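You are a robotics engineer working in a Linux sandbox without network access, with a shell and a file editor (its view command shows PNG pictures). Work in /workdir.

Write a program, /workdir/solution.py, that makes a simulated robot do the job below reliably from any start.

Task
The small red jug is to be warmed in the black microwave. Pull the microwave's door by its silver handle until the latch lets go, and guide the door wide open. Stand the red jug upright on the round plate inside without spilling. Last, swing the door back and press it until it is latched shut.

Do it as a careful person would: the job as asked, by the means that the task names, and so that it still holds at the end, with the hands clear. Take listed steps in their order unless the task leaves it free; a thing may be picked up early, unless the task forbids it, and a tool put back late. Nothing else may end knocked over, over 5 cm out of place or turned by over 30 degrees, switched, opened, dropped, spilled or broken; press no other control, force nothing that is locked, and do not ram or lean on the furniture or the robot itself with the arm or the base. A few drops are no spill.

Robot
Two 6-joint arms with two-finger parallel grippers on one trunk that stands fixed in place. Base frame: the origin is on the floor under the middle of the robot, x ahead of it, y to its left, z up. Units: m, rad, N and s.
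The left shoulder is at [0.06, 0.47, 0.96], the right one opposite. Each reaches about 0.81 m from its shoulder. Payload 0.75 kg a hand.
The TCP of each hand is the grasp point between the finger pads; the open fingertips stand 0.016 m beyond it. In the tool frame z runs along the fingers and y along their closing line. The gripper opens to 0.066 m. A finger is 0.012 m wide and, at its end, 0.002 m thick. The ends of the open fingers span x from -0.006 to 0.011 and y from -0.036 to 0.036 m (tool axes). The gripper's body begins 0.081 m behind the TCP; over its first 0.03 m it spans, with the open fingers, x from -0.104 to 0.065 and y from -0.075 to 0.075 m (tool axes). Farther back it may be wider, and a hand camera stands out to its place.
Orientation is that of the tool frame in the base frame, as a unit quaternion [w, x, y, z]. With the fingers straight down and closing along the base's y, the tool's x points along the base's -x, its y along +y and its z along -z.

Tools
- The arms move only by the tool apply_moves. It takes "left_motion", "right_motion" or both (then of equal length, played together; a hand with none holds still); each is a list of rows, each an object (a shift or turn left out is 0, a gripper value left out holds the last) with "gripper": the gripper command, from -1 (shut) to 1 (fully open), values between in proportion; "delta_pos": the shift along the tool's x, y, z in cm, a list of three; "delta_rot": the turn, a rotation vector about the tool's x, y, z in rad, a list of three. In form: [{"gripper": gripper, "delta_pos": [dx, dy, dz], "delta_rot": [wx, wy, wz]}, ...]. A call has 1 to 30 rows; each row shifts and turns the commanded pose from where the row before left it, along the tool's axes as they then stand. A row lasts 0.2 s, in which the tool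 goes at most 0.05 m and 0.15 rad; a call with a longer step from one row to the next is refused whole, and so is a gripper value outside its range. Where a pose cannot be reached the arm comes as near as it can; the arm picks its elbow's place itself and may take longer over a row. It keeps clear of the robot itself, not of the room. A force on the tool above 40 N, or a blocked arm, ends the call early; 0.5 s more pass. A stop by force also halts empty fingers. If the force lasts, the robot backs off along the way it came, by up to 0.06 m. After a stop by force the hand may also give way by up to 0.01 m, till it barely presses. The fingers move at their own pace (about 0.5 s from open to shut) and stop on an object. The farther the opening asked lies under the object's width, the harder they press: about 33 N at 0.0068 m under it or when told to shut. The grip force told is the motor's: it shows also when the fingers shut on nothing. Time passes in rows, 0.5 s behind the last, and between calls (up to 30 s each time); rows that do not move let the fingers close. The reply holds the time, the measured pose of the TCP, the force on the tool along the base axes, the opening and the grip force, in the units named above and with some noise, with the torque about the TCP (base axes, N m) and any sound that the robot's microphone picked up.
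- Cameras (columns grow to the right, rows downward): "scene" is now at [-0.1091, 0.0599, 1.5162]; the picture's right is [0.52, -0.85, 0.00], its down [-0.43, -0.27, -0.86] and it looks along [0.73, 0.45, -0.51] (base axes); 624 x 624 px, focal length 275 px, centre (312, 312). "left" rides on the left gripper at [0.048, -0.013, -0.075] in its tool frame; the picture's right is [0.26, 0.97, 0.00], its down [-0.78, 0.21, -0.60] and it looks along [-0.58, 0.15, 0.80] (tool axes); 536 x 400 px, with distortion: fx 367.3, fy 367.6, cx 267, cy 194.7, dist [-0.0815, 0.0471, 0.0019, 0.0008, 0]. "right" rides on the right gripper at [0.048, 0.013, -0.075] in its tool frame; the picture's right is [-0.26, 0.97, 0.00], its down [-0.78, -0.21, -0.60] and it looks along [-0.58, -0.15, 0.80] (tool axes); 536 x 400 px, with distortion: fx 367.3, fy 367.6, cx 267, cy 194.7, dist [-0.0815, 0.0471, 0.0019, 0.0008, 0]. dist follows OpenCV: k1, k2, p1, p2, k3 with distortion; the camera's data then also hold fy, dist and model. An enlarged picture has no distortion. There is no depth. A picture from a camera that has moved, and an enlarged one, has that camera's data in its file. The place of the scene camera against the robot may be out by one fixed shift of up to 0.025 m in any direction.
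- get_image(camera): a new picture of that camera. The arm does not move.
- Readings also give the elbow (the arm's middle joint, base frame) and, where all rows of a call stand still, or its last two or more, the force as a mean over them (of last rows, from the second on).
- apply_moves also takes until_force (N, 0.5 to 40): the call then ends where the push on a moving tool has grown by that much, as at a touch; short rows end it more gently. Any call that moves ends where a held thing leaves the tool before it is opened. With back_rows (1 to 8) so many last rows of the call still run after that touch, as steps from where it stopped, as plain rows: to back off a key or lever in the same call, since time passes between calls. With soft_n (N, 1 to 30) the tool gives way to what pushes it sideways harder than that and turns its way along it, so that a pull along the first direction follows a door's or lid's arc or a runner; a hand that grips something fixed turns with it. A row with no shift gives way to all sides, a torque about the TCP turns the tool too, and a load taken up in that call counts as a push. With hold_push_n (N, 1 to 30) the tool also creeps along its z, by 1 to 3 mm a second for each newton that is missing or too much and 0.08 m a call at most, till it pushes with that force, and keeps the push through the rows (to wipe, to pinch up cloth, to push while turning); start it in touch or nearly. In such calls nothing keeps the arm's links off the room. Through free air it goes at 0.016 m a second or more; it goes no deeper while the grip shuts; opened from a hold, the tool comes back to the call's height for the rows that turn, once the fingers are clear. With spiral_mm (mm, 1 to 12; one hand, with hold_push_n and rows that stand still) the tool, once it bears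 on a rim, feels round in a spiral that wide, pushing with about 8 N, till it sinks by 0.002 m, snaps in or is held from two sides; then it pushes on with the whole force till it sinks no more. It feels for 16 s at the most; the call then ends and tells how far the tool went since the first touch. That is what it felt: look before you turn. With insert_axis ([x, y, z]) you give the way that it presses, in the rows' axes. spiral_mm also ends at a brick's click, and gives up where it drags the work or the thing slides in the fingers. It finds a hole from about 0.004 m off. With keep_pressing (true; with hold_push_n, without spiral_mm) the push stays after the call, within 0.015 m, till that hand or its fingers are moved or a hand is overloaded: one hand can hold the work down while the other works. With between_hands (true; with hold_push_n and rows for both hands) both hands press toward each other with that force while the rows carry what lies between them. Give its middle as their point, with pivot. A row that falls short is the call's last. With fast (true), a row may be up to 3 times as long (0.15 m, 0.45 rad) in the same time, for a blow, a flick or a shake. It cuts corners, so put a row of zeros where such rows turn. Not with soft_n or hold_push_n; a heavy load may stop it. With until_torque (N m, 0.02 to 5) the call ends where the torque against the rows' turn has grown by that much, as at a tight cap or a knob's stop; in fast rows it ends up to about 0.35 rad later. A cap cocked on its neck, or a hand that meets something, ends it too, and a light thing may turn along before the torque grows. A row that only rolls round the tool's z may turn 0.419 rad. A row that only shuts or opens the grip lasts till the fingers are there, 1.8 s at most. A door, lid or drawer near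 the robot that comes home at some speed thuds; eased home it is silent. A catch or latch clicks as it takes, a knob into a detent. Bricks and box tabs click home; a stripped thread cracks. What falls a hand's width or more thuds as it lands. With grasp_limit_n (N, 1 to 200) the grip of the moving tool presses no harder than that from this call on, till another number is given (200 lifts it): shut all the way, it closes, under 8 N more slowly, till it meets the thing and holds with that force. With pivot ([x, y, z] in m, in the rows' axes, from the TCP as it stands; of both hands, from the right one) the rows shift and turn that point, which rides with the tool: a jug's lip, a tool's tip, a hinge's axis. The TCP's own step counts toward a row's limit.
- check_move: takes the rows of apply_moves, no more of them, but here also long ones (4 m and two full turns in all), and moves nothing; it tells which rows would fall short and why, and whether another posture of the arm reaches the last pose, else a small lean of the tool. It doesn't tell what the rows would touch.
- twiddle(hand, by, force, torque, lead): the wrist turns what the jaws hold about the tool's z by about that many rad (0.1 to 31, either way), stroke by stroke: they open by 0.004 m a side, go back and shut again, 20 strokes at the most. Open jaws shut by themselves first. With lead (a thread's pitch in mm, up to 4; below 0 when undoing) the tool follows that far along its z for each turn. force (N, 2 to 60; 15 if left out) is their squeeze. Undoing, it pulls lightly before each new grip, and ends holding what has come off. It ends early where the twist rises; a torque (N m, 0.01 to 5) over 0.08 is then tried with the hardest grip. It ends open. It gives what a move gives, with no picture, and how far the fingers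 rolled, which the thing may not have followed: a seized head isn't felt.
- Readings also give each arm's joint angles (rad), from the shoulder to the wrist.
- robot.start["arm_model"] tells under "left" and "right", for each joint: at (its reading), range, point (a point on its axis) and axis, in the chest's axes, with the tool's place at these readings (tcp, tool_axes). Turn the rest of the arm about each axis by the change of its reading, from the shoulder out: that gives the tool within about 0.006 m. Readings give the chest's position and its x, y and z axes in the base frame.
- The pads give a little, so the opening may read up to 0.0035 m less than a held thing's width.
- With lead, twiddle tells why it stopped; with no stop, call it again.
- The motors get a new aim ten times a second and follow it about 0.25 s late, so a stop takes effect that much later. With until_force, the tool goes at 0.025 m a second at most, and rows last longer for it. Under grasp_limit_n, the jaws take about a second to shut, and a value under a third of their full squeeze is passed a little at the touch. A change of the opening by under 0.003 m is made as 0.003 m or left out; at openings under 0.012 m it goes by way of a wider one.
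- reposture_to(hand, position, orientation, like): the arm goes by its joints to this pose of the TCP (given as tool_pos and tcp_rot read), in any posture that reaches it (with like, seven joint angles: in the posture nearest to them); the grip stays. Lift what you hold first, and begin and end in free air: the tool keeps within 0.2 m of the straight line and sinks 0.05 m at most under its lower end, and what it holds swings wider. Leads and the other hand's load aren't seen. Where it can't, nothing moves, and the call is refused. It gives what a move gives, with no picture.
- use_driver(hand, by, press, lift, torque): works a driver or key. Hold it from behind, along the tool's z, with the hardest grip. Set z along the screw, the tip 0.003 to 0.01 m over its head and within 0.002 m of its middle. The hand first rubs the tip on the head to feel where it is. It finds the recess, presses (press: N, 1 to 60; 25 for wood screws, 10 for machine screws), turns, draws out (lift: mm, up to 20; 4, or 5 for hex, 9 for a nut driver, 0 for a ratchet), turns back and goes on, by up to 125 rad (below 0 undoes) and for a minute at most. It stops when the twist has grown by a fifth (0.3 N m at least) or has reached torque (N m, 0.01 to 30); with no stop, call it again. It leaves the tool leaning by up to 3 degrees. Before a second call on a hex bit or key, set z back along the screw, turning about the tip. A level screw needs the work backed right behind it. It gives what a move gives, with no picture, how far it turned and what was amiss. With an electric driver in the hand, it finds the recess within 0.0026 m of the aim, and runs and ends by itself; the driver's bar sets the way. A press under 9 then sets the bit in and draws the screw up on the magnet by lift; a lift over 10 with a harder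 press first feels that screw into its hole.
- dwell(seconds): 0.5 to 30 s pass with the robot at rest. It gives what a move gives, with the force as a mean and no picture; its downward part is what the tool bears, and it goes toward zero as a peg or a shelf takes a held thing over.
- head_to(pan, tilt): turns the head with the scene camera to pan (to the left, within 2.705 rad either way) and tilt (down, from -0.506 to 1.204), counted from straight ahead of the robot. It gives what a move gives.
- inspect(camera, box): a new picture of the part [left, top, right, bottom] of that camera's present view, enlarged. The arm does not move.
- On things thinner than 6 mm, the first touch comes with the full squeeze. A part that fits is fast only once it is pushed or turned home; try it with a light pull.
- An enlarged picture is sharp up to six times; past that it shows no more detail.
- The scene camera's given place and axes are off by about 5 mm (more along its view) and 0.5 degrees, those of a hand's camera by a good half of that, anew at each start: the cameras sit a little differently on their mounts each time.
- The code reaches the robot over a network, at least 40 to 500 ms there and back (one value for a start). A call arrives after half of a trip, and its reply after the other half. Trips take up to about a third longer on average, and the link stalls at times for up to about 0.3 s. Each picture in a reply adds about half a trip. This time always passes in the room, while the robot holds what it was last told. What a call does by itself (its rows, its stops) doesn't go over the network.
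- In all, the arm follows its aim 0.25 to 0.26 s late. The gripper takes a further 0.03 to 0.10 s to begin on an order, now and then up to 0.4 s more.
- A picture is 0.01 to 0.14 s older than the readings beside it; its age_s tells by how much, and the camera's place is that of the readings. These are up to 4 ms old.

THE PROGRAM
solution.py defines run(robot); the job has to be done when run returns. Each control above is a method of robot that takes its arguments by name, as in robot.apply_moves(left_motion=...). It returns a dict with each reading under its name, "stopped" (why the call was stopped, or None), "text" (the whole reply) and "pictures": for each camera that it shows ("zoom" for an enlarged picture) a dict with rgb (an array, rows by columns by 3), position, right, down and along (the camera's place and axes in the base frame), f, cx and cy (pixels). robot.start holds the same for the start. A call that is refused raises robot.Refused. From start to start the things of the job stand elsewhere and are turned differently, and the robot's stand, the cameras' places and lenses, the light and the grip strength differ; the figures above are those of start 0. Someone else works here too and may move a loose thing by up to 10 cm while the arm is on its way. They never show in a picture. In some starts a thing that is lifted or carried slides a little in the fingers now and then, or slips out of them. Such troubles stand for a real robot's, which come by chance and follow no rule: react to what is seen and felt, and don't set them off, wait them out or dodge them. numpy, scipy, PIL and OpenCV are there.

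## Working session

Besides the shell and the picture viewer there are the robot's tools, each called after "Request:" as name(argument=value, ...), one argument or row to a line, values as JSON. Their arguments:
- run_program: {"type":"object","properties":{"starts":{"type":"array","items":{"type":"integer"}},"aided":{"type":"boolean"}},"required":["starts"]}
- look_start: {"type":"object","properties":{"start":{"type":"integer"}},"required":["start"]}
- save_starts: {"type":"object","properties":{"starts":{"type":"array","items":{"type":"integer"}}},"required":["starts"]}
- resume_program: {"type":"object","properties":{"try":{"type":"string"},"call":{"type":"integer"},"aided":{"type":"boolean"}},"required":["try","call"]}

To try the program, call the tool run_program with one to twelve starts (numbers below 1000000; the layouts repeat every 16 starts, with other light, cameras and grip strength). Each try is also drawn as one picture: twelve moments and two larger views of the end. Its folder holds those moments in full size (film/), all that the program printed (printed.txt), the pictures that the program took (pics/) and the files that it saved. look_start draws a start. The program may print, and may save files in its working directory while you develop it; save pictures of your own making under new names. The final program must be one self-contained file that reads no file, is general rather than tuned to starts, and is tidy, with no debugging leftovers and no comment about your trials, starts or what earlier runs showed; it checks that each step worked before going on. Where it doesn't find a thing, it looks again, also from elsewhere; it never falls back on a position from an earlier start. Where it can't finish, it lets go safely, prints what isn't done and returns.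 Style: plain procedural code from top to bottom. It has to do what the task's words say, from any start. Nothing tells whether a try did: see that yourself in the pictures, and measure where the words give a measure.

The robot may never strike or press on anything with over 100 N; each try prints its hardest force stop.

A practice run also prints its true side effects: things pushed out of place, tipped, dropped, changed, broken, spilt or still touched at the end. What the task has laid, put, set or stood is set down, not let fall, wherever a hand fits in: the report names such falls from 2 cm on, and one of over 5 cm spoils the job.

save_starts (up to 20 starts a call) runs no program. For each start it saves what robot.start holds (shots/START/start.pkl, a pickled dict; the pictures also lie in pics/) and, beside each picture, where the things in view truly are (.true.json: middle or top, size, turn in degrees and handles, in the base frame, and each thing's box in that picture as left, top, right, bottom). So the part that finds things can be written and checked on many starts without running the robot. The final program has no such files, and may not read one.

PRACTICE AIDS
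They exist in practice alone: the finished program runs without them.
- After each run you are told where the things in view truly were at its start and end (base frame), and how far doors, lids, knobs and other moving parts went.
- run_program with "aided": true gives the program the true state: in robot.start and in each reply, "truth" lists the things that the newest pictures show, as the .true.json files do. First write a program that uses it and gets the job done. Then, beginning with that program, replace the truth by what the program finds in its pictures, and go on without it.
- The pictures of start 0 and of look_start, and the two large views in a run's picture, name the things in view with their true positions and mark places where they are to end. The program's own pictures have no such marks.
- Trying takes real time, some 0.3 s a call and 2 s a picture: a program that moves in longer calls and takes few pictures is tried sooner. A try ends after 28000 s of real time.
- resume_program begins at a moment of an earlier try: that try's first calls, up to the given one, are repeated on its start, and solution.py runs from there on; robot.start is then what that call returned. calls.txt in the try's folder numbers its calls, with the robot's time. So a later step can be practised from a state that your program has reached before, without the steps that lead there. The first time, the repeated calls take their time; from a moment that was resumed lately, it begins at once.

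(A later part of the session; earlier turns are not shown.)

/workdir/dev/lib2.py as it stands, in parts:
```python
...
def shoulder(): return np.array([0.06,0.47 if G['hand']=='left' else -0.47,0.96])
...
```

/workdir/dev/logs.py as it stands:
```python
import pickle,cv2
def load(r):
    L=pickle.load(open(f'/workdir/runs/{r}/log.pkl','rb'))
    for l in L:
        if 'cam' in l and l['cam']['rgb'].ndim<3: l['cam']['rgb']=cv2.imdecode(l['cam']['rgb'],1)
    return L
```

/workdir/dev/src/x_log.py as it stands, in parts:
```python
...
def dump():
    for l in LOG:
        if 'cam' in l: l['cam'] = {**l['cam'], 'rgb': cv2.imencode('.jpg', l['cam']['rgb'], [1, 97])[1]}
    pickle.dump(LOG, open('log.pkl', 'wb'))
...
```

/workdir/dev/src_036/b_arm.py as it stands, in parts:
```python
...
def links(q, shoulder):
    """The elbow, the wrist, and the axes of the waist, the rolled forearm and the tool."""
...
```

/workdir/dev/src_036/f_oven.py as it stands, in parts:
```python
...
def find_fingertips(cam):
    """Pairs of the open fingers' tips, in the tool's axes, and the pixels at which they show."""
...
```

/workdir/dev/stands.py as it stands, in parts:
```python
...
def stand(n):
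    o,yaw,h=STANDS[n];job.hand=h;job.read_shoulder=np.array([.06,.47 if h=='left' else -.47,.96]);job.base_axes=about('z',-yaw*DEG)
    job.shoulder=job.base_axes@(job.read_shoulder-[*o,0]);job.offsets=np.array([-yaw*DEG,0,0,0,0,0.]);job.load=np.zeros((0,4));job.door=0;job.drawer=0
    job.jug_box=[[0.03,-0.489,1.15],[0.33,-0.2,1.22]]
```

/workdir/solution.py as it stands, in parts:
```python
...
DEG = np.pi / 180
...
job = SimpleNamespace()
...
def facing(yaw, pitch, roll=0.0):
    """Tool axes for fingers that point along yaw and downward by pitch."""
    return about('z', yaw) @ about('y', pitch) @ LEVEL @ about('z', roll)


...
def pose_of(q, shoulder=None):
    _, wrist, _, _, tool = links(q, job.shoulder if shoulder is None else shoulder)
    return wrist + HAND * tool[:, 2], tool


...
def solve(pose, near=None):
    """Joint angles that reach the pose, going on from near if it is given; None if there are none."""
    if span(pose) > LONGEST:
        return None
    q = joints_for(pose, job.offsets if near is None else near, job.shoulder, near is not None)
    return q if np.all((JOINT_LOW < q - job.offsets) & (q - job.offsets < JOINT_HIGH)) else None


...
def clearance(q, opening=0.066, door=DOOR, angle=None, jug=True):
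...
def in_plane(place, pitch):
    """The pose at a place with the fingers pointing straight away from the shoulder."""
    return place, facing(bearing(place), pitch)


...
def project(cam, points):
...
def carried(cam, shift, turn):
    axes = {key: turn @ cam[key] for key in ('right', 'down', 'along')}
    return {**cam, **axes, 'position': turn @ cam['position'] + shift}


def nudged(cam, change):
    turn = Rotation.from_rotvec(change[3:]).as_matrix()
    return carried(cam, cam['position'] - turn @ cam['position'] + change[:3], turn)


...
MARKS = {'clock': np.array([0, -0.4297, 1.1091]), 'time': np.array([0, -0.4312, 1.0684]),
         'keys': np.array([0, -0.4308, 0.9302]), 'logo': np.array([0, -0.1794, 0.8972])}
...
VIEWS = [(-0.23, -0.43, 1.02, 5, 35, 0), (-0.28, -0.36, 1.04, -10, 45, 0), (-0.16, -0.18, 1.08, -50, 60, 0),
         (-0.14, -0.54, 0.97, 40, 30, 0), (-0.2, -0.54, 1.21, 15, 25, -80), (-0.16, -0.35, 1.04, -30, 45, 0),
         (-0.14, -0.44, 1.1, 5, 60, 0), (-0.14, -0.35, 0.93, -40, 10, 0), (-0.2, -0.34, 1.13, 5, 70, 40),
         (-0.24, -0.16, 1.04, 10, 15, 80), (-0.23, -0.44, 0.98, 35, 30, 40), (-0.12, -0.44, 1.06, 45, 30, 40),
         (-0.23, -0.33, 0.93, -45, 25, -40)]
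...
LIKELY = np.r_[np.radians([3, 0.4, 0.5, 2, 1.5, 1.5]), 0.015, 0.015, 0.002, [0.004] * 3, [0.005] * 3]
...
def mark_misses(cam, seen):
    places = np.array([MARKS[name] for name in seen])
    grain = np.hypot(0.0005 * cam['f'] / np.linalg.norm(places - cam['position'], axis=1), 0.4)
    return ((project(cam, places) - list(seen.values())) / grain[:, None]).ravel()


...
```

```bash
cd /workdir/dev; cat stands.py; for r in 64 65 66 67 68 69 70 71 73 74 75 76; do grep -m1 " plan " ../runs/037_start$r/trace.txt | cut -c1-90; grep -m2 " stroke " ../runs/037_start$r/trace.txt| cut -c1-90;  grep " jug \[" ../runs/037_start$r/trace.txt | sed -n 2,4p | cut -c1-60; done; cat src/e16.py
```

```text
import sys,os;sys.path[:0]=['/workdir','/workdir/dev']
from solution import *
STANDS={'A':((.632,.623),0,'left'),'B':((.632,.723),0,'left'),'C':((.431,.675),45,'left'),'D':((.605,-.289),-45,'right')}
LAYOUT='ABABAABBCABBAABD'.replace('ABABAABB','ABABAAAB')
def stand(n):
    o,yaw,h=STANDS[n];job.hand=h;job.read_shoulder=np.array([.06,.47 if h=='left' else -.47,.96]);job.base_axes=about('z',-yaw*DEG)
    job.shoulder=job.base_axes@(job.read_shoulder-[*o,0]);job.offsets=np.array([-yaw*DEG,0,0,0,0,0.]);job.load=np.zeros((0,4));job.door=0;job.drawer=0
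    job.jug_box=[[0.03,-0.489,1.15],[0.33,-0.2,1.22]]
89 plan [ 0.1654 -0.4536  1.15  ] 36 0.7927 None None
173 stroke 0.7927 0.7987 0.66 1 19.07 -0.05623
173 jug [ 0.1656 -0.4531  1.15  ] True
212 jug [ 0.074  -0.2003  1.15  ] True
243 jug [ 0.1027 -0.1873  1.15  ] True
73 plan [ 0.2087 -0.348   1.15  ] 339 0.7923 None None
142 stroke 0.7923 0.7983 0.67 1 17.52 0.01943
142 jug [ 0.2086 -0.3486  1.15  ] True
172 jug [ 0.0889 -0.1333  1.15  ] False
174 jug [ 0.0889 -0.1333  1.15  ] True
89 plan [ 0.1786 -0.4566  1.15  ] 144 0.8077 None None
84 plan [ 0.1653 -0.4395  1.15  ] 342 0.7581 None None
74 plan [ 0.0625 -0.4476  1.15  ] 69 0.7048 None (array([ 0.8991, -0.2513, -0.3584]), arra
85 at jug [ 0.0001  0.0006 -0.0009]
98 jug [ 0.0608 -0.4168  1.15  ] False
102 jug [ 0.0616 -0.4163  1.15  ] True
76 plan [ 0.2145 -0.4434  1.15  ] 144 0.8404 None None
151 stroke 0.8959 0.8307 0.73 1 26.02 0.0007964
160 stroke 0.873 0.8307 0.695 1 26.91 -0.01238
151 jug [ 0.2742 -0.4411  1.15  ] True
156 jug [ 0.2746 -0.4407  1.15  ] False
160 jug [ 0.25  -0.441  1.15 ] True
68 plan [ 0.1609 -0.3649  1.15  ] 210 0.7637 None None
69 plan [ 0.1458 -0.3466  1.15  ] 114 0.7233 None None
75 plan [ 0.2243 -0.3683  1.15  ] 216 0.826 None None
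141 stroke 0.826 0.8294 0.665 1 22.55 0.05147
182 stroke 0.826 0.8294 0.665 1 22.55 0.05147
141 jug [ 0.2246 -0.3669  1.15  ] True
182 jug [ 0.2246 -0.3669  1.15  ] True
186 jug [ 0.2246 -0.3669  1.15  ] False
70 plan [ 0.1996 -0.4382  1.15  ] 48 0.7949 None None
134 stroke 0.795 0.801 0.66 1 19.35 -0.05808
134 jug [ 0.1993 -0.4395  1.15  ] True
169 jug [ 0.0915 -0.1858  1.15  ] True
192 jug [ 0.0915 -0.1858  1.15  ] True
64 plan [ 0.167  -0.4265  1.15  ] 135 0.7676 None None
124 stroke 0.7676 0.7736 0.66 1 15.89 -0.0316
124 jug [ 0.1669 -0.4271  1.15  ] True
153 jug [ 0.0859 -0.2186  1.15  ] True
175 jug [ 0.0857 -0.2183  1.15  ] True
73 plan [ 0.2419 -0.3876  1.15  ] 234 0.8572 None None
143 stroke 0.8572 0.831 0.7 1 23.19 0.06202
181 stroke 0.8325 0.831 0.695 -1 19.27 0.02843
143 jug [ 0.242 -0.387  1.15 ] True
181 jug [ 0.2502 -0.1288  1.15  ] True
184 jug [ 0.2502 -0.1288  1.15  ] True
def run(robot):
    restore(robot)
    try:
        start_afresh()
        cam, foot = find_jug()
        yaws = np.arange(0, 360, 6) * DEG
        scores = handle_scores(cam, foot, yaws)
        way_in, sweep, way_back = plan_stroke(foot, yaws[scores > scores.max() - 0.15])
        travel(way_in[0]); settle(0.003); glide(*way_in[1:], pace=0.015); settle(0.002)
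        def see(k):
            r = job.robot.get_image(camera='scene'); off = np.r_[job.shoulder[:2] - [.06, .47], 0]
            for x in r['truth']:
                if 'jug' in x['name']:
                    c = x['centre'] + off - .017 * heading(x['yaw'] * DEG); print(k, 'jug', round(distance(c), 4), round(bearing(c) / DEG, 1), x['yaw'], x['tilt'])
                if 'spoon' in x['name'] and x['centre'][2] > 1:
                    c = x['centre'] + off; print(k, '   spoon', round(distance(c), 4), round(bearing(c) / DEG, 1), x['yaw'], x['tilt'], x['foot_top_z'], round(distance(true_pose()[0]), 4), true_pose()[0][2].round(4))
            trace('tell', k, cam=hand_picture())
        see(-1)
        for k, p in enumerate(sweep):
            if k == 1:
                for s in (.25, .5, .75):
                    glide(in_plane(sweep[0][0] + s * (p[0] - sweep[0][0]), RAKE_PITCH), pace=.008); see(s)
            glide(p, pace=0.008); see(k)
    finally:
        dump()
```

```bash
cd /workdir/dev; for r in 64 65 66 69 70 71 73 74 75 76; do echo $r $(grep -A1 -m1 " slid " ../runs/037_start$r/trace.txt | cut -c1-42 | tr '\n' ' ') $(grep -m1 " spoon " ../runs/037_start$r/trace.txt | cut -c1-60) $(grep -m1 calibrated ../runs/037_start$r/trace.txt | cut -c1-155); done; python3 - <<'E'
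from logs import load
import pickle
L=load('037_start76')
v=[l for l in L if l['tag']=='view'];print(v[0].keys(),v[0]['cam'].keys(),v[0]['seen'])
st=pickle.load(open('../runs/037_start76/state_open.pkl','rb'));print(st.keys())
print([ (x['name'],x['centre']) for x in v[0]['truth']][:8] if v[0]['truth'] else None)
E
```

```text
64 110 slid 0.2396 (0.0077, 32.8) [18.4, -2.9 117 pull 0.3547239 [-0.7238 3.365 ] 121 spoon 0.55866367 [-0.2399 -0.2502 0.695 ] 1.5 47 calibrated 10.79 [ 0.6924 -0.052 -0.2605 -1.5948 1.4522 1.009 ] [-0.5671 -0.1506 0.9575] [ 0.0007 0.0016 -0.0026 -0.002 0.0012 0.0003] [-0.1 0.
65 93 slid 0.2283 (0.0075, 32.8) [27.7, 1.1, 99 pull 0.40633824 [-0.3761 2.2703] 103 spoon 0.5659309 [-0.2275 -0.251 0.695 ] 1.5 36 calibrated 8.727 [-0.3286 0.1578 0.0271 1.2292 -2.0963 -1.5311] [-0.5779 -0.2537 0.961 ] [ 0.0047 0.0013 -0.0043 -0.0026 -0.0037 -0.0011] [ 0.4 0.
66 112 slid 0.2344 (0.0077, 30.3) [21.3, -10. 119 pull 0.38559222 [-1.1155 3.3398] 123 spoon 0.6108008 [-0.2338 -0.2493 0.695 ] 1.5 46 calibrated 14.95 [ 0.6578 -0.1606 -0.3558 -3.5537 1.437 1.15 ] [-0.5683 -0.1492 0.9568] [0.002 0.0018 0.0025 0.0065 0.0002 0.0024] [-0.2 0.2 -0.5
69 96 slid 0.2353 (0.0076, 27.6) [16.4, -0.1, 102 pull 0.40065205 [-0.9737 0.1254] 106 spoon 0.5665867 [-0.2348 -0.2511 0.695 ] 1.5 41 calibrated 7.03 [-0.4593 0.1913 0.1862 1.9178 -0.9322 0.6356] [-0.5745 -0.154 0.9612] [ 0.0028 -0.0002 -0.0015 -0.0024 0.0013 0.0005] [ 0.3 -0.
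70 84 slid 0.2345 (0.0077, 30.9) [24.3, -0.8, 89 pull 0.39123362 [-0.7399 2.0757] 93 spoon 0.5360937 [-0.2345 -0.2521 0.695 ] 1.5 37 calibrated 15.36 [-0.093 -0.0079 -0.1564 1.4491 -0.3873 0.9538] [-0.5732 -0.1544 0.9584] [ 0.0019 0.0017 0.0003 -0.0011 0.0094 0.0039] [ 0.6 0.
71 89 slid 0.2357 (0.0075, 32.6) [18.5, -3.6, 95 pull 0.3537792 [-0.7205 2.0185] 99 spoon 0.6021731 [-0.2356 -0.2501 0.695 ] 1.5 35 calibrated 4.932 [ 0.2762 0.1782 -0.1187 -0.7075 0.2303 -0.7559] [-0.5712 -0.2516 0.9595] [ 0.0008 -0.0017 -0.0049 -0.0046 0.0039 -0.0002] [ 0.5 0.
73 93 slid 0.2346 (0.0074, 26.1) [16.5, -5.8, 99 pull 0.36545792 [-0.698 2.222] 102 spoon 0.64099026 [-0.2345 -0.2503 0.695 ] 1.5 40 calibrated 11.04 [ 1.8463 -0.0645 -0.0806 -5.7065 0.1135 -1.8825] [-0.5722 -0.1496 0.959 ] [-0.0014 -0.0021 0.0008 0.0014 -0.0019 0.0015] [-0. 0.
74 88 slid 0.2345 (0.0075, 32.7) [18.7, 1.0, 94 pull 0.38006333 [0.2144 1.0929] 98 spoon 0.6092096 [-0.2338 -0.2509 0.695 ] 1.5 35 calibrated 5.5 [-0.1072 0.0124 0.0525 -0.1518 -0.5836 0.6517] [-0.5733 -0.2521 0.9593] [-0.0007 -0.0004 0.0013 0.0053 0.0023 0.0015] [ 0.3 0.2
75 81 slid 0.2288 (0.0076, 29.1) [21.2, -5.7, 86 pull 0.4025208 [-0.7054 0.1198] 90 spoon 0.6065853 [-0.228 -0.2501 0.695 ] 1.5 32 calibrated 11.8 [ 0.1547 0.3413 -0.3733 -2.0387 -1.8296 -0.2644] [-0.5798 -0.2494 0.9609] [-0.0053 0.0029 0.0035 0.0027 0.0058 0. ] [ 0.8 0.7
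76 94 slid 0.232 (0.0074, 33.2) [20.3, -1.3, 100 pull 0.41006953 [-0.0796 0.8462] 104 spoon 0.6073872 [-0.2318 -0.251 0.695 ] 1.5 41 calibrated 16.99 [ 1.0774 0.2926 -0.1874 -2.2073 -2.2829 3.9325] [-0.582 -0.1508 0.9619] [0.0005 0.0006 0.0003 0.0084 0.006 0.0032] [-0.1 -0. 0.1
dict_keys(['tag', 'shown', 'clock', 'truth', 'cam', 'seen']) dict_keys(['position', 'right', 'down', 'along', 'f', 'cx', 'cy', 'fy', 'dist', 'model', 'age_s', 'rgb', 'q']) {'clock': array([184.53157475, 300.22506318]), 'time': array([191.3428794, 253.3267925]), 'keys': array([222.30668515,  96.1313809 ]), 'logo': array([472.57486846, 125.08090832])}
dict_keys(['heard', 'door', 'drawer', 'spoon_home', 'load', 'jug_box', 'hand', 'read_shoulder', 'shoulder', 'offsets', 'trim', 'lens', 'mount', 'aim', 'q', 'slip', 'stopped', 'scene_frame', 'scene', 'base_axes', 'swing'])
[('microwave door', [0.646, 0.436, 1.011]), ('starter culture jug', [0.861, 0.221, 1.183]), ('microwave time dial', [0.621, 0.192, 1.017]), ('microwave stop button', [0.63, 0.214, 0.909]), ('microwave start button', [0.63, 0.17, 0.909])]
```

```bash
cd /workdir/dev; cat > t37.py <<'E'
from stands import *
import solution as S
from logs import load
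np.set_printoptions(precision=1,suppress=True,linewidth=200)
L=load('037_start76');st=pickle.load(open('../runs/037_start76/state_open.pkl','rb'))
print([ (l['shown'][0],list(l['seen'])) for l in L if l['tag']=='view'])
mount=st['mount']
def visible(q):
    cam=carried(mount,*pose_of(q));out={}
    for n,p in MARKS.items():
        px=project(cam,p);d=p-cam['position']
        h={'clock':36,'time':18,'keys':38,'logo':40}[n]*.001
        pp=project(cam,[p+h*Y,p-h*Y,p+.02*Z,p-.02*Z])
        ok=np.all((pp>20)&(pp<[516,380])) and d@cam['along']>.05 and d[0]/np.linalg.norm(d)>.55 and np.linalg.norm(d)<.42
        # fingers hide the lower corners
        ok=ok and not np.any((pp[:,1]>150)&(pp[:,0]<130+(400-pp[:,1])*0)|(pp[:,1]>190)&(pp[:,0]>430))
        if ok: out[n]=px
    return out
def info(qs):
    first=np.r_[job.offsets,job.shoulder,np.zeros(6)]
    views=[(q-job.offsets,visible(q)) for q in qs]
    tips=[(t,project(mount,t)) for t in (np.array([.0025,s*.033,.016]) for s in(-1,1))]
    def misses(e):
        o,sh,ch=np.split(first+e*LIKELY,[6,9]);lens=nudged(mount,ch)
        return np.concatenate([mark_misses(carried(lens,*pose_of(q+o,sh)),seen) for q,seen in views]+[(project(lens,t)-p)/1.2 for t,p in tips]+[e])
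    J=np.array([(misses(1e-4*e)-misses(0*e))/1e-4 for e in np.eye(15)]).T
    return J
def targets():
    first=np.r_[job.offsets,job.shoulder,np.zeros(6)];T=[]
    for pose in (in_plane(np.array([.13,-.36,1.205]),13*DEG),in_plane(np.array([.08,-.2,1.19]),21*DEG),(np.array([-.16,-.25,.71]),facing(0,71*DEG)),(np.array([-.29,-.25,.85]),facing(0,53*DEG))):
        q=solve(pose)-job.offsets
        def f(e):
            o,sh,_=np.split(first+e*LIKELY,[6,9]);return pose_of(q+o,sh)[0]
        T.append(np.array([(f(1e-4*e)-f(0*e))/1e-4 for e in np.eye(15)]).T)
    return np.vstack(T)
def sig(J,T): return 1000*np.sqrt(np.diag(T@np.linalg.inv(J.T@J)@T.T))
def usable(v):
    *place,yaw,pitch,roll=v;q=solve((np.array(place),facing(yaw*DEG,pitch*DEG,roll*DEG)))
    return None if q is None or abs(q[4])<.35 or abs(q[3])>1.25 or clearance(q)<.04 or 'clock' not in visible(q) or len(visible(q))<2 else q
if __name__=='__main__':
  rng=np.random.default_rng(0)
  for n in 'AB':
    stand(n);T=targets();qs=[q for q in map(usable,VIEWS) if q is not None][:6]
    print(n,[list(visible(q)) for q in qs]);J=info(qs);print(sig(J,T))
    C=[]
    while len(C)<500:
        v=tuple(np.round(rng.uniform([-.3,-.6,.9],[-.06,-.1,1.3]),2))+tuple(np.round(rng.uniform([-50,-10,-160],[50,80,160])/5)*5)
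        q=usable(v)
        if q is not None: C.append((v,info([q])[:-19],list(visible(q))))
    for k in range(3):
        C.sort(key=lambda c:(sig(np.vstack([J,c[1]]),T)**2).sum())
        for c in C[:3]: print('  ',[float(x) for x in c[0]],c[2],sig(np.vstack([J,c[1]]),T))
        J=np.vstack([J,C[0][1]]);print()
E
python3 t37.py
```

```text
[([-0.23, -0.43, 1.02], ['clock', 'time', 'keys', 'logo']), ([-0.28, -0.36, 1.04], ['clock', 'time', 'keys', 'logo']), ([-0.16, -0.18, 1.08], []), ([-0.14, -0.54, 0.97], ['clock', 'time', 'keys', 'logo']), ([-0.2, -0.54, 1.21], ['clock', 'time', 'keys', 'logo']), ([-0.16, -0.35, 1.04], ['clock', 'time', 'keys']), ([-0.14, -0.44, 1.1], ['clock', 'time', 'keys', 'logo'])]Traceback (most recent call last):
  File "/workdir/dev/t37.py", line 43, in <module>
    stand(n);T=targets();qs=[q for q in map(usable,VIEWS) if q is not None][:6]
               ~~~~~~~^^
  File "/workdir/dev/t37.py", line 31, in targets
    q=solve(pose)-job.offsets
      ~~~~~~~~~~~^~~~~~~~~~~~
TypeError: unsupported operand type(s) for -: 'NoneType' and 'float'
```

```bash
cd /workdir/dev; sed -i 's/np.array(\[.13,-.36,1.205\])/np.array([.10,-.36,1.205])/' t37.py; python3 t37.py
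```

```text
[([-0.23, -0.43, 1.02], ['clock', 'time', 'keys', 'logo']), ([-0.28, -0.36, 1.04], ['clock', 'time', 'keys', 'logo']), ([-0.16, -0.18, 1.08], []), ([-0.14, -0.54, 0.97], ['clock', 'time', 'keys', 'logo']), ([-0.2, -0.54, 1.21], ['clock', 'time', 'keys', 'logo']), ([-0.16, -0.35, 1.04], ['clock', 'time', 'keys']), ([-0.14, -0.44, 1.1], ['clock', 'time', 'keys', 'logo'])]
A [['clock', 'time', 'keys'], ['clock', 'time', 'keys'], ['clock', 'time', 'logo'], ['clock', 'time', 'keys'], ['clock', 'time'], ['clock', 'time', 'keys']]
[0.6 0.6 0.5 1.  0.5 0.5 0.9 0.8 0.5 0.9 1.5 0.6]
   [-0.15, -0.29, 0.97, -30.0, -5.0, 90.0] ['clock', 'time', 'keys'] [0.4 0.5 0.3 0.9 0.4 0.3 0.8 0.7 0.4 0.7 1.3 0.5]
   [-0.19, -0.24, 1.0, -25.0, 10.0, 65.0] ['clock', 'time', 'keys'] [0.4 0.5 0.4 0.9 0.5 0.3 0.8 0.7 0.4 0.7 1.2 0.5]
   [-0.17, -0.34, 1.16, -15.0, 20.0, 125.0] ['clock', 'time', 'keys'] [0.5 0.5 0.4 0.9 0.5 0.4 0.8 0.7 0.4 0.7 1.1 0.6]

   [-0.18, -0.15, 1.06, -0.0, 5.0, 110.0] ['clock', 'time', 'logo'] [0.4 0.4 0.3 0.8 0.4 0.3 0.7 0.6 0.3 0.6 1.2 0.5]
   [-0.21, -0.35, 1.18, -5.0, 65.0, 100.0] ['clock', 'time', 'keys'] [0.4 0.5 0.3 0.8 0.4 0.3 0.7 0.6 0.3 0.6 1.1 0.5]
   [-0.25, -0.29, 1.03, -40.0, 15.0, -75.0] ['clock', 'time', 'logo'] [0.4 0.4 0.3 0.8 0.4 0.2 0.7 0.7 0.3 0.6 1.2 0.5]

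   [-0.17, -0.34, 1.16, -15.0, 20.0, 125.0] ['clock', 'time', 'keys'] [0.4 0.4 0.3 0.7 0.4 0.2 0.7 0.5 0.3 0.6 0.9 0.5]
   [-0.2, -0.34, 1.12, -0.0, 25.0, 110.0] ['clock', 'time', 'keys'] [0.4 0.4 0.3 0.7 0.4 0.2 0.7 0.5 0.3 0.6 0.9 0.5]
   [-0.11, -0.51, 1.1, -5.0, -5.0, -155.0] ['clock', 'keys'] [0.4 0.4 0.3 0.7 0.3 0.2 0.7 0.5 0.3 0.6 1.  0.4]

B [['clock', 'time', 'keys'], ['clock', 'time', 'keys'], ['clock', 'time', 'logo'], ['clock', 'time', 'keys'], ['clock', 'time'], ['clock', 'time', 'keys']]
[0.6 0.5 0.6 1.  0.5 0.6 0.9 0.8 0.6 0.9 1.3 0.6]
   [-0.14, -0.31, 1.01, -25.0, 15.0, 85.0] ['clock', 'time', 'keys'] [0.4 0.5 0.4 0.9 0.4 0.4 0.8 0.7 0.4 0.7 1.1 0.5]
   [-0.16, -0.32, 0.94, -20.0, -5.0, 75.0] ['clock', 'time', 'keys'] [0.4 0.5 0.4 0.9 0.4 0.3 0.8 0.7 0.3 0.7 1.2 0.5]
   [-0.21, -0.28, 1.0, -10.0, -0.0, 80.0] ['clock', 'time', 'keys'] [0.4 0.5 0.4 0.9 0.4 0.4 0.8 0.7 0.4 0.7 1.2 0.5]

   [-0.18, -0.17, 1.15, -10.0, 25.0, 150.0] ['clock', 'time', 'logo'] [0.4 0.4 0.4 0.7 0.3 0.4 0.7 0.5 0.3 0.5 0.9 0.5]
   [-0.2, -0.19, 1.09, -35.0, 60.0, 15.0] ['clock', 'time', 'logo'] [0.4 0.5 0.4 0.7 0.4 0.4 0.7 0.6 0.4 0.6 1.  0.5]
   [-0.14, -0.58, 1.04, 10.0, -10.0, -130.0] ['clock', 'time', 'keys'] [0.4 0.4 0.3 0.8 0.4 0.3 0.7 0.6 0.3 0.6 1.1 0.5]

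   [-0.14, -0.58, 1.04, 10.0, -10.0, -130.0] ['clock', 'time', 'keys'] [0.4 0.4 0.3 0.7 0.3 0.3 0.6 0.5 0.2 0.5 0.8 0.4]
   [-0.16, -0.44, 1.1, -15.0, 0.0, -140.0] ['clock', 'time', 'keys'] [0.3 0.3 0.3 0.7 0.3 0.3 0.6 0.5 0.3 0.5 0.8 0.4]
   [-0.28, -0.54, 0.97, 40.0, 15.0, 30.0] ['clock', 'time', 'keys'] [0.3 0.3 0.4 0.7 0.3 0.3 0.6 0.5 0.3 0.5 0.8 0.4]
```

```bash
cd /workdir/dev; cat > t38.py <<'E'
from stands import *
from logs import load
import glob,os
np.set_printoptions(precision=1,suppress=True,linewidth=220)
D=[]
for d in sorted(glob.glob('../runs/0[23]*_start*')):
    if not os.path.exists(d+'/state_open.pkl') or not os.path.exists(d+'/log.pkl'): continue
    r=d.split('/')[-1]
    try: L=load(r)
    except Exception as e: continue
    st=pickle.load(open(d+'/state_open.pkl','rb'))
    V=[(l['cam']['q'],l['seen']) for l in L if l['tag']=='view' and len(l['seen'])>=2 and l['shown'][2]<=15]
    if not V: continue
    job.mount=st['mount'];tips=[]
    for l in L:
        if l['tag']=='tips': tips+=find_fingertips(l['cam'])
    o=[l for l in L if l['tag']=='oven'][0]['shown']
    k=int(r.split('start')[1])%16
    n='A' if k in(0,2,4,5,6,9,12,13) else 'C' if k==8 else 'D' if k==15 else 'B'
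    stand(n)
    D.append(dict(r=r,V=V,tips=tips,mount=st['mount'],true=job.shoulder.copy(),yaw=job.offsets[0],first=o[0],st=st))
pickle.dump(D,open('calib.pkl','wb'));print(len(D),[d['r'] for d in D])
E
python3 t38.py
cat > t39.py <<'E'
from stands import *
np.set_printoptions(precision=1,suppress=True,linewidth=220)
D=pickle.load(open('calib.pkl','rb'))
def fit(d,extra,lik,fix=False):
    first=np.r_[d['yaw'],np.zeros(5),d['true'],np.zeros(6)];LK=LIKELY.copy()
    if fix: LK[6:9]=1e-4
    def misses(e):
        o,sh,ch=np.split(first+e[:15]*LK,[6,9]);x=e[15:]*lik;lens=nudged(d['mount'],ch)
        out=[]
        for q,seen in d['V']:
            dq,l2,dp=extra(q,x,lens,sh)
            p=pose_of(q+o+dq,sh)
            out.append(mark_misses(carried(l2,p[0]+dp,p[1]),seen))
        l2=extra(d['V'][0][0],x,lens,sh)[1]
        return np.concatenate(out+[(project(l2,t)-p)/1.2 for t,p in d['tips']]+[e])
    f=least_squares(misses,np.zeros(15+len(lik)));return f.cost,f.x[:15]*LK,f.x[15:]*lik
def torque(q):
    e,w,wa,fo,tool=links(q,np.zeros(3));com=tool@np.array([-.01,0,.09]);g=np.cross(com,-Z)
    return np.array([g@fo[:,0],g@fo[:,1],g@tool[:,2]])
def none(q,x,l,sh): return 0,l,0
def focal(q,x,l,sh): return 0,{**l,'f':l['f']*(1+x[0]),'fy':l['fy']*(1+x[0])},0
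def flex(q,x,l,sh): return np.r_[0,0,0,x*torque(q)/.09],l,0
def lash(q,x,l,sh): return np.r_[0,0,0,x*np.tanh(torque(q)/.003)],l,0
def gain(q,x,l,sh): return x*(q-[0,0,1.5,0,0,0]),l,0
def lens(q,x,l,sh):
    e,w,wa,fo,tool=links(q,np.zeros(3));return 0,l,x[0]*e/.3+x[1]*fo[:,0]+x[2]*tool[:,2]
def arm(q,x,l,sh):
    e,w,wa,fo,tool=links(q,np.zeros(3));return np.array([0,x[0]*(np.hypot(*w[:2])-.3)/.3,x[1]*(np.hypot(*fo[:2,0])-.9),0,0,0]),l,0
M=dict(none=(none,[]),focal=(focal,[.01]),flex=(flex,[.02]*3),lash=(lash,[.02]*3),gain=(gain,[.02]*6),links=(lens,[.003]*3),arm=(arm,[.01]*2))
if __name__=='__main__':
  for k,(f,l) in M.items():
    R=[fit(d,f,np.array(l)) for d in D];F=[fit(d,f,np.array(l),True) for d in D]
    S=1000*np.array([r[1][6:9] for r in R])
    print(k,'cost %.1f fixed %.1f'%(np.mean([r[0] for r in R]),np.mean([r[0] for r in F])),'shoulder err mean',S.mean(0),'sd',S.std(0),'extra',1000*np.mean([r[2] for r in F],0),1000*np.std([r[2] for r in F],0))
    if k=='none':
        for d,r,f in zip(D,R,F): print('  ',d['r'],'%.1f %.1f'%(r[0],f[0]),1000*r[1][6:9],np.degrees(r[1][:6]),np.degrees(f[1][:6]),'scene',1000*(d['first']-d['true'])[:2])
E
python3 t39.py
```

```text
36 ['021_start16', '021_start17', '022_start16', '022_start17', '024_start16', '024_start17', '025_start34', '025_start36', '025_start37', '025_start41', '025_start44', '025_start45', '027_start34', '027_start37', '027_start41', '027_start44', '027_start48', '027_start51', '027_start54', '027_start55', '027_start58', '027_start59', '027_start62', '027_start63', '037_start64', '037_start65', '037_start66', '037_start67', '037_start68', '037_start69', '037_start70', '037_start71', '037_start73', '037_start74', '037_start75', '037_start76']
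none cost 12.1 fixed 68.9 shoulder err mean [-1.6  1.  -0.6] sd [4.7 1.9 1.7] extra [] []
   021_start16 11.4 36.5 [ 3.7  1.4 -2. ] [ 0.5  0.1 -0.4 -1.6  1.5  1. ] [ 0.8  0.5 -0.5 -1.5  1.3  1. ] scene [20.6  8.7]
   021_start17 11.0 111.5 [-6.4 -1.2  0.1] [-0.3  0.   0.2  1.3 -2.2 -1.4] [-0.6 -0.2  0.5  1.2 -2.  -1.5] scene [-13.   10.6]
   022_start16 4.6 6.5 [ 2.7  2.6 -1.5] [ 0.5  0.3 -0.5 -1.4  1.3  0.9] [ 0.9  0.6 -0.6 -1.3  1.2  0.8] scene [20.6  8.7]
   022_start17 10.5 113.6 [-6.5 -1.4  0.1] [-0.3  0.   0.2  1.3 -2.2 -1.4] [-0.6 -0.2  0.5  1.2 -2.  -1.5] scene [-13.   10.6]
   024_start16 6.1 8.5 [ 3.   2.5 -1.5] [ 0.5  0.3 -0.5 -1.4  1.3  0.9] [ 0.9  0.7 -0.7 -1.2  1.2  0.8] scene [20.6  8.7]
   024_start17 9.3 114.3 [-6.6 -1.3  0.3] [-0.3  0.1  0.2  1.3 -2.2 -1.4] [-0.6 -0.2  0.5  1.3 -2.  -1.5] scene [-13.   10.6]
   025_start34 14.3 27.2 [ 2.7  2.2 -3.3] [ 1.3 -0.3 -0.2 -3.5  1.5  1.1] [ 1.5  0.  -0.2 -3.6  1.3  1. ] scene [ 7.5 -4.8]
   025_start36 40.4 135.9 [-6.8 -1.7 -0.9] [-0.2  0.  -0.1  1.3 -1.7  2.1] [-0.6  0.2 -0.2  1.3 -1.1  1.9] scene [-3.6 -5.6]
   025_start37 7.2 14.4 [-2.  -0.9 -0.1] [-0.6  0.1  0.1  1.8 -0.8  0.2] [-0.8  0.1  0.1  1.8 -0.7  0.2] scene [ -6.  -11.5]
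   025_start41 14.5 27.4 [-0.3  4.1 -0.5] [ 2.   0.  -0.3 -5.8  0.3 -1.9] [ 2.3  0.1 -0.3 -5.8  0.5 -1.9] scene [ 2.4 16.7]
   025_start44 18.2 278.4 [-10.6   2.6   3.3] [ 0.8  0.5 -0.2 -2.2 -2.4  3.9] [ 0.7  0.3 -0.4 -2.2 -1.4  3.7] scene [-10.    3.9]
   025_start45 11.2 39.4 [ 2.2 -1.1  1.9] [-0.6  0.1  0.4  2.2  0.1  0.7] [-0.6 -0.   0.4  2.3 -0.1  0.8] scene [-11.1 -17.9]
   027_start34 14.9 30.2 [ 2.8  2.  -3.8] [ 1.3 -0.4 -0.2 -3.5  1.5  1.2] [ 1.5 -0.  -0.2 -3.6  1.3  1. ] scene [ 7.8 -5.1]
   027_start37 5.4 13.9 [-2.3 -0.9 -0. ] [-0.6  0.1  0.1  1.9 -0.9  0.2] [-0.8  0.2  0.1  1.8 -0.7  0.2] scene [ -5.5 -11.6]
   027_start41 13.6 32.6 [-1.2  3.2 -1.2] [ 2.1 -0.  -0.2 -5.7  0.1 -1.9] [ 2.3  0.  -0.2 -5.8  0.4 -1.9] scene [ 2.6 16.6]
   027_start44 17.9 273.6 [-10.6   2.2   3.1] [ 0.9  0.4 -0.2 -2.3 -2.4  3.9] [ 0.7  0.3 -0.4 -2.2 -1.4  3.7] scene [-10.    3.9]
   027_start48 11.3 31.4 [ 3.7  0.7 -2.6] [ 0.6 -0.1 -0.3 -1.6  1.5  1. ] [ 0.8  0.2 -0.2 -1.6  1.2  0.9] scene [ 4.3 -9.8]
   027_start51 10.1 29.1 [ 3.7  1.9 -1.3] [ 0.9 -0.   0.  -2.5  0.9 -2.3] [ 1.1  0.2 -0.  -2.4  0.7 -2.3] scene [-0.6 15.2]
   027_start54 10.6 21.9 [-2.5 -2.3 -2.3] [-0.3 -0.1 -0.1  1.5 -0.5  1. ] [-0.5  0.1 -0.1  1.4 -0.3  0.8] scene [-1.1 -7.6]
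   027_start55 8.3 8.6 [ 0.3  0.5 -0.4] [ 0.3  0.1 -0.  -0.6  0.2 -0.6] [ 0.3  0.1 -0.  -0.6  0.2 -0.6] scene [-0.9 -5.1]
   027_start58 25.4 67.0 [-2.9  2.1 -1.2] [ 0.   0.4 -0.5 -0.2 -0.3  0.6] [ 0.1  0.2 -0.2 -0.2 -0.2  0.6] scene [ -6.4 -11.9]
   027_start59 10.0 212.8 [-8.1  0.9 -0.8] [ 0.8  0.1 -0.2 -2.  -1.9 -0. ] [ 0.7 -0.2  0.3 -2.1 -1.7 -0.1] scene [-12.1  -1.3]
   027_start62 6.3 19.6 [2.7 1.9 1.8] [ 0.3  0.3 -0.1 -1.   1.   2.4] [ 0.6  0.2 -0.2 -0.9  0.9  2.5] scene [ -6.4 -11.4]
   027_start63 9.1 15.1 [ 4.1  3.  -1.9] [-0.1  0.2 -0.2  0.2  1.  -4.1] [ 0.3  0.4  0.3 -0.3  0.3 -4.2] scene [-5.6  7.3]
   037_start64 11.2 39.9 [ 4.8  2.2 -2.5] [ 0.5 -0.1 -0.3 -1.6  1.4  1. ] [ 0.8  0.2 -0.2 -1.5  1.   0.9] scene [ 1.7 10.1]
   037_start65 9.3 90.1 [-6.  -0.7  1.1] [-0.3  0.2  0.   1.2 -2.1 -1.5] [-0.5 -0.2  0.3  1.2 -1.9 -1.6] scene [-3.8  1.9]
   037_start66 15.8 34.0 [ 3.6  3.6 -3.2] [ 1.1 -0.2 -0.4 -3.6  1.4  1.1] [ 1.6  0.1 -0.3 -3.6  1.2  1. ] scene [ 5.3 17. ]
   037_start67 10.0 22.6 [ 3.1  2.4 -1.2] [ 0.9 -0.1 -0.1 -2.5  1.  -2.2] [ 1.2  0.1 -0.1 -2.4  0.8 -2.2] scene [  7.5 -12. ]
   037_start68 9.7 96.7 [-6.3 -1.1 -0.4] [-0.3  0.1 -0.   1.3 -1.7  2.2] [-0.6  0.1 -0.1  1.3 -1.2  2. ] scene [  9.7 -11. ]
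   037_start69 6.8 15.8 [-2.5 -1.1  1.2] [-0.5  0.2  0.2  1.9 -0.9  0.6] [-0.7  0.1  0.2  1.9 -0.8  0.6] scene [11.5  3. ]
   037_start70 16.9 20.6 [-1.6 -2.1 -1.6] [-0.3 -0.  -0.1  1.4 -0.4  0.9] [-0.5  0.1 -0.2  1.4 -0.3  0.8] scene [-11.1   4.9]
   037_start71 5.0 6.2 [ 0.8  1.3 -0.5] [ 0.2  0.2 -0.1 -0.7  0.2 -0.8] [ 0.4  0.2 -0.1 -0.7  0.2 -0.7] scene [3.4 6.4]
   037_start73 12.3 23.2 [-0.3  3.2 -1. ] [ 2.  -0.1 -0.1 -5.7  0.1 -1.9] [ 2.3 -0.  -0.1 -5.8  0.3 -1.9] scene [-9.5  9.1]
   037_start74 5.7 14.4 [-1.3  0.8 -0.7] [ 0.1  0.   0.1 -0.2 -0.6  0.6] [ 0.1 -0.   0.2 -0.2 -0.6  0.6] scene [-0.4  5.2]
   037_start75 11.5 207.1 [-7.8  3.5  0.7] [ 0.5  0.3 -0.4 -2.  -1.8 -0.3] [ 0.6 -0.1  0.1 -2.1 -1.6 -0.3] scene [ 6.2 -0.6]
   037_start76 18.8 238.6 [-10.    2.3   1.9] [ 0.8  0.3 -0.2 -2.2 -2.3  3.9] [ 0.7  0.1 -0.4 -2.4 -1.2  3.9] scene [-8.1 -8.3]
focal cost 10.3 fixed 63.2 shoulder err mean [-0.9  2.1 -0.9] sd [4.9 1.8 1.7] extra [-5.8] [8.8]
flex cost 9.9 fixed 40.4 shoulder err mean [-1.7  1.1  0.4] sd [4.6 1.9 1.2] extra [ 5.7 -0.3 -4.6] [ 5.4  5.6 15.8]
lash cost 10.5 fixed 45.0 shoulder err mean [-1.6  1.1 -0.1] sd [4.6 1.7 1.3] extra [ 2.6  0.1 -0.3] [4.3 1.3 4.9]
gain cost 6.8 fixed 22.7 shoulder err mean [-2.1  1.   0.1] sd [4.6 2.1 1.3] extra [ 5.   6.7  4.5 -2.7  4.1 -0.1] [4.  6.  5.1 3.1 7.9 3.3]
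links cost 9.0 fixed 22.1 shoulder err mean [-4.1  2.9 -0.8] sd [5.2 2.1 1.6] extra [-0.9 -0.9 -2. ] [1.9 1.8 2.7]
arm cost 10.8 fixed 57.9 shoulder err mean [-1.6  1.1 -0.4] sd [4.6 1.8 1.6] extra [ 2.3 -2. ] [3.9 8.3]
```

```bash
cd /workdir/dev; cat > t40.py <<'E'
from t39 import *
def Jp(q):
    p=pose_of(q,np.zeros(3))[0];return np.array([(pose_of(q+1e-5*e,np.zeros(3))[0]-p)/1e-5 for e in np.eye(6)]).T
def null(q,x,l,sh):
    J=Jp(q);return np.r_[-np.linalg.solve(J[:,:3],J[:,3:]@x[:3]),x[:3]],l,0
def proj(q,x,l,sh):
    J=Jp(q);return x-np.linalg.pinv(J)@J@x,l,0
def trans(q,x,l,sh):
    qq=q+np.r_[job.y,np.zeros(5)];return np.r_[0,0,0,x[:3]],l,-Jp(qq)[:,3:]@x[:3]
def tool(q,x,l,sh):
    qq=q+np.r_[job.y,np.zeros(5)];return 0,l,pose_of(qq)[1]@x
M=dict(null=(null,[.04]*3),proj=(proj,[.04]*6),trans=(trans,[.04]*3),tool=(tool,[.005]*3))
D=D[-12:]+[D[11],D[21],D[22],D[23]]
for k,(f,l) in M.items():
    R=[];F=[]
    for d in D: job.y=d['yaw'];R.append(fit(d,f,np.array(l)));F.append(fit(d,f,np.array(l),True))
    S=1000*np.array([r[1][6:9] for r in R])
    print(k,'cost %.1f fixed %.1f'%(np.mean([r[0] for r in R]),np.mean([r[0] for r in F])),'shoulder err mean',S.mean(0),'sd',S.std(0))
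    if k in('null','trans'):
        for d,r,f in zip(D,R,F): print('  ',d['r'],'%.1f %.1f'%(r[0],f[0]),1000*r[1][6:9],np.degrees(f[1][:6]),np.degrees(f[2]),1000*f[1][9:12])
E
python3 t40.py
```

```text
null cost 8.7 fixed 55.7 shoulder err mean [-1.8  1.  -0. ] sd [4.4 1.9 1.3]
   037_start64 5.9 13.7 [ 3.3  1.7 -1.4] [ 0.7  0.1 -0.1 -0.6  1.2  0.6] [-1.7 -0.   1.4] [-0.2  1.6 -0.6]
   037_start65 8.6 85.5 [-6.1 -1.   1.2] [-0.5 -0.   0.2  0.9 -1.8 -0.6] [ 0.5  0.1 -1.4] [ 6.3  1.2 -6.5]
   037_start66 9.9 16.2 [ 2.   3.2 -1.9] [ 1.5  0.  -0.2 -2.8  1.3  0.6] [-1.4  0.   1.3] [1.3 2.2 4. ]
   037_start67 7.2 14.6 [ 2.5  1.6 -0.5] [ 1.1 -0.   0.  -2.1  0.9 -0.5] [-0.8 -0.3 -1.2] [-4.  -0.2 -0.5]
   037_start68 8.4 79.2 [-6.7 -1.2 -0.2] [-0.5  0.2 -0.2  0.6 -1.3  0.4] [1.1 0.2 1. ] [-0.1  1.6 -6.6]
   037_start69 6.0 12.1 [-2.5 -1.6  1. ] [-0.6  0.2  0.1  1.6 -0.8  0.1] [0.6 0.  0.2] [ 3.5 -0.2 -2.7]
   037_start70 15.5 20.4 [-2.3 -2.5 -1.3] [-0.5  0.1 -0.1  1.4 -0.4  0.3] [-0.1  0.   0.6] [2.1 2.  0.3]
   037_start71 4.7 5.3 [ 0.6  1.1 -0.3] [ 0.4  0.2 -0.1 -0.6  0.3 -0.2] [-0.1 -0.2 -0.5] [ 0.5 -1.6 -4.5]
   037_start73 9.8 22.2 [-1.2  3.  -0.3] [ 2.3 -0.  -0.1 -5.7  0.2 -0.5] [-0.2  0.1 -1.3] [-1.3 -1.5  0.7]
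   037_start74 5.3 13.4 [-1.5  0.4 -0.5] [ 0.1  0.   0.1 -0.3 -0.5  0.2] [ 0.2 -0.2  0.4] [-0.4 -0.4  0.9]
   037_start75 10.8 191.4 [-8.  3.  1.] [ 0.7  0.1 -0.2 -2.7 -1.3 -0.3] [ 1.1 -0.3 -0.7] [-3.5  3.1  0.3]
   037_start76 15.1 157.0 [-9.3  2.7  1.7] [ 0.9  0.3 -0.5 -3.8 -1.5  0.7] [2.6 0.3 1.7] [ 3.   2.1 -3.9]
   025_start45 10.8 33.7 [ 1.9 -1.4  1.9] [-0.7 -0.1  0.5  2.6  0.   0.3] [-0.6 -0.2  0.8] [-1.1 -1.4  1.7]
   027_start59 9.8 196.0 [-8.   1.  -0.9] [ 0.8 -0.   0.1 -2.7 -1.5 -0.2] [ 1.1  0.  -0.5] [-0.1  2.3  1.1]
   027_start62 5.3 18.6 [2.7 1.8 1.7] [ 0.6  0.3 -0.2 -0.9  0.9  0.8] [-0.  -0.1  1.8] [-0.4 -1.9  3. ]
   027_start63 5.7 11.4 [ 4.1  3.6 -2. ] [-0.   0.2  0.3 -0.   0.1 -1.3] [-0.3  0.3 -3. ] [-3.   0.6  4.1]
proj cost 7.6 fixed 29.4 shoulder err mean [-1.9  0.5  0.2] sd [4.3 2.2 0.7]
trans cost 9.1 fixed 50.3 shoulder err mean [-1.4  1.4 -0.3] sd [4.5 2.  1.4]
   037_start64 9.6 30.2 [ 4.5  2.4 -2.4] [ 0.7  0.2 -0.3 -0.8  1.4  0.4] [-1.2 -0.3  0.9] [-0.4  1.3 -0.8]
   037_start65 8.8 68.7 [-6.  -0.5  1. ] [-0.5  0.   0.2  0.6 -1.5 -0.5] [ 1.  -0.7 -1.3] [ 6.7  0.9 -6.9]
   037_start66 11.8 22.6 [ 3.3  4.1 -2.9] [ 1.5  0.2 -0.4 -2.9  1.8  0.4] [-1.1 -0.7  1. ] [1.3 1.5 3.6]
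   037_start67 8.6 16.5 [ 2.8  1.8 -1. ] [ 1.1  0.1 -0.2 -2.   1.  -0.6] [-0.7 -0.3 -1.4] [-4.1 -0.3 -0.6]
   037_start68 8.8 76.5 [-6.3 -1.2 -0.4] [-0.5  0.1  0.1  0.4 -1.1  0.6] [ 1.3 -0.5  1.3] [ 0.1  1.4 -6.5]
   037_start69 5.7 11.4 [-2.  -0.4  1. ] [-0.6  0.1  0.2  1.4 -0.9  0.1] [0.7 0.2 0.3] [ 3.5 -0.1 -2.6]
   037_start70 16.3 19.2 [-1.4 -2.2 -1.6] [-0.5  0.1 -0.1  1.1 -0.4  0.2] [0.4 0.1 0.5] [2.  2.  0.4]
   037_start71 4.9 5.8 [ 0.7  1.6 -0.4] [ 0.4  0.2 -0.1 -0.6  0.3 -0.2] [-0.1 -0.1 -0.5] [ 0.5 -1.6 -4.5]
   037_start73 9.3 17.6 [-0.4  4.6 -0.8] [ 2.3  0.  -0.1 -5.6  0.7 -0.5] [-0.4 -0.7 -1.2] [-1.2 -2.   0.4]
   037_start74 5.6 10.8 [-1.3  0.6 -0.6] [ 0.2  0.   0.1 -0.3 -0.3  0.2] [ 0.3 -0.4  0.4] [-0.3 -0.5  0.7]
   037_start75 11.1 131.6 [-7.7  2.5  0.9] [ 0.7  0.1  0.1 -3.  -0.8 -0.2] [ 1.5 -1.6 -0.4] [-2.9  2.5 -0.1]
   037_start76 14.7 184.9 [-9.2  4.3  1.7] [ 0.8  0.1 -0.1 -3.8 -1.   1.1] [ 2.2 -1.   2.5] [ 3.3  1.5 -4. ]
   025_start45 10.8 32.0 [ 2.5 -0.9  1.7] [-0.7 -0.1  0.4  2.5 -0.4  0.2] [-0.4  0.7  0.6] [-1.3 -1.   1.7]
   027_start59 9.2 153.4 [-8.   2.1 -1. ] [ 0.8 -0.   0.3 -3.  -1.1 -0.1] [ 1.6 -1.2 -0.3] [0.4 1.8 0.7]
   027_start62 5.3 14.4 [2.6 2.3 1.7] [ 0.5  0.2 -0.2 -0.6  0.8  0.8] [-0.5  0.3  1.8] [-0.5 -1.8  3.2]
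   027_start63 5.8 9.4 [ 3.7  1.9 -1.7] [ 0.3  0.4  0.4 -0.7  0.3 -1.2] [ 1.  -0.1 -2.9] [-2.3  0.8  4. ]Traceback (most recent call last):
  File "/workdir/dev/t40.py", line 16, in <module>
    for d in D: job.y=d['yaw'];R.append(fit(d,f,np.array(l)));F.append(fit(d,f,np.array(l),True))
                                        ~~~^^^^^^^^^^^^^^^^^
  File "/workdir/dev/t39.py", line 16, in fit
    f=least_squares(misses,np.zeros(15+len(lik)));return f.cost,f.x[:15]*LK,f.x[15:]*lik
    return func(*args, **kwargs)
    vector_fun = VectorFunction(
        fun_wrapped,
    ...<6 lines>...
        workers=workers
    )
    self._update_fun()
    ~~~~~~~~~~~~~~~~^^
    self.f = self.fun_wrapped(xp_copy(self.x))
             ~~~~~~~~~~~~~~~~^^^^^^^^^^^^^^^^^
    return np.atleast_1d(self.fun(x))
                         ~~~~~~~~^^^
    return self.f(x, *self.args, **self.kwargs)
           ~~~~~~^^^^^^^^^^^^^^^^^^^^^^^^^^^^^^
  File "/workdir/dev/t39.py", line 11, in misses
    dq,l2,dp=extra(q,x,lens,sh)
             ~~~~~^^^^^^^^^^^^^
  File "/workdir/dev/t40.py", line 11, in tool
    qq=q+np.r_[job.y,np.zeros(5)];return 0,l,pose_of(qq)[1]@x
                                             ~~~~~~~^^^^
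  File "/workdir/solution.py", line 83, in pose_of
    _, wrist, _, _, tool = links(q, job.shoulder if shoulder is None else shoulder)
                                    ^^^^^^^^^^^^
AttributeError: 'types.SimpleNamespace' object has no attribute 'shoulder'
```

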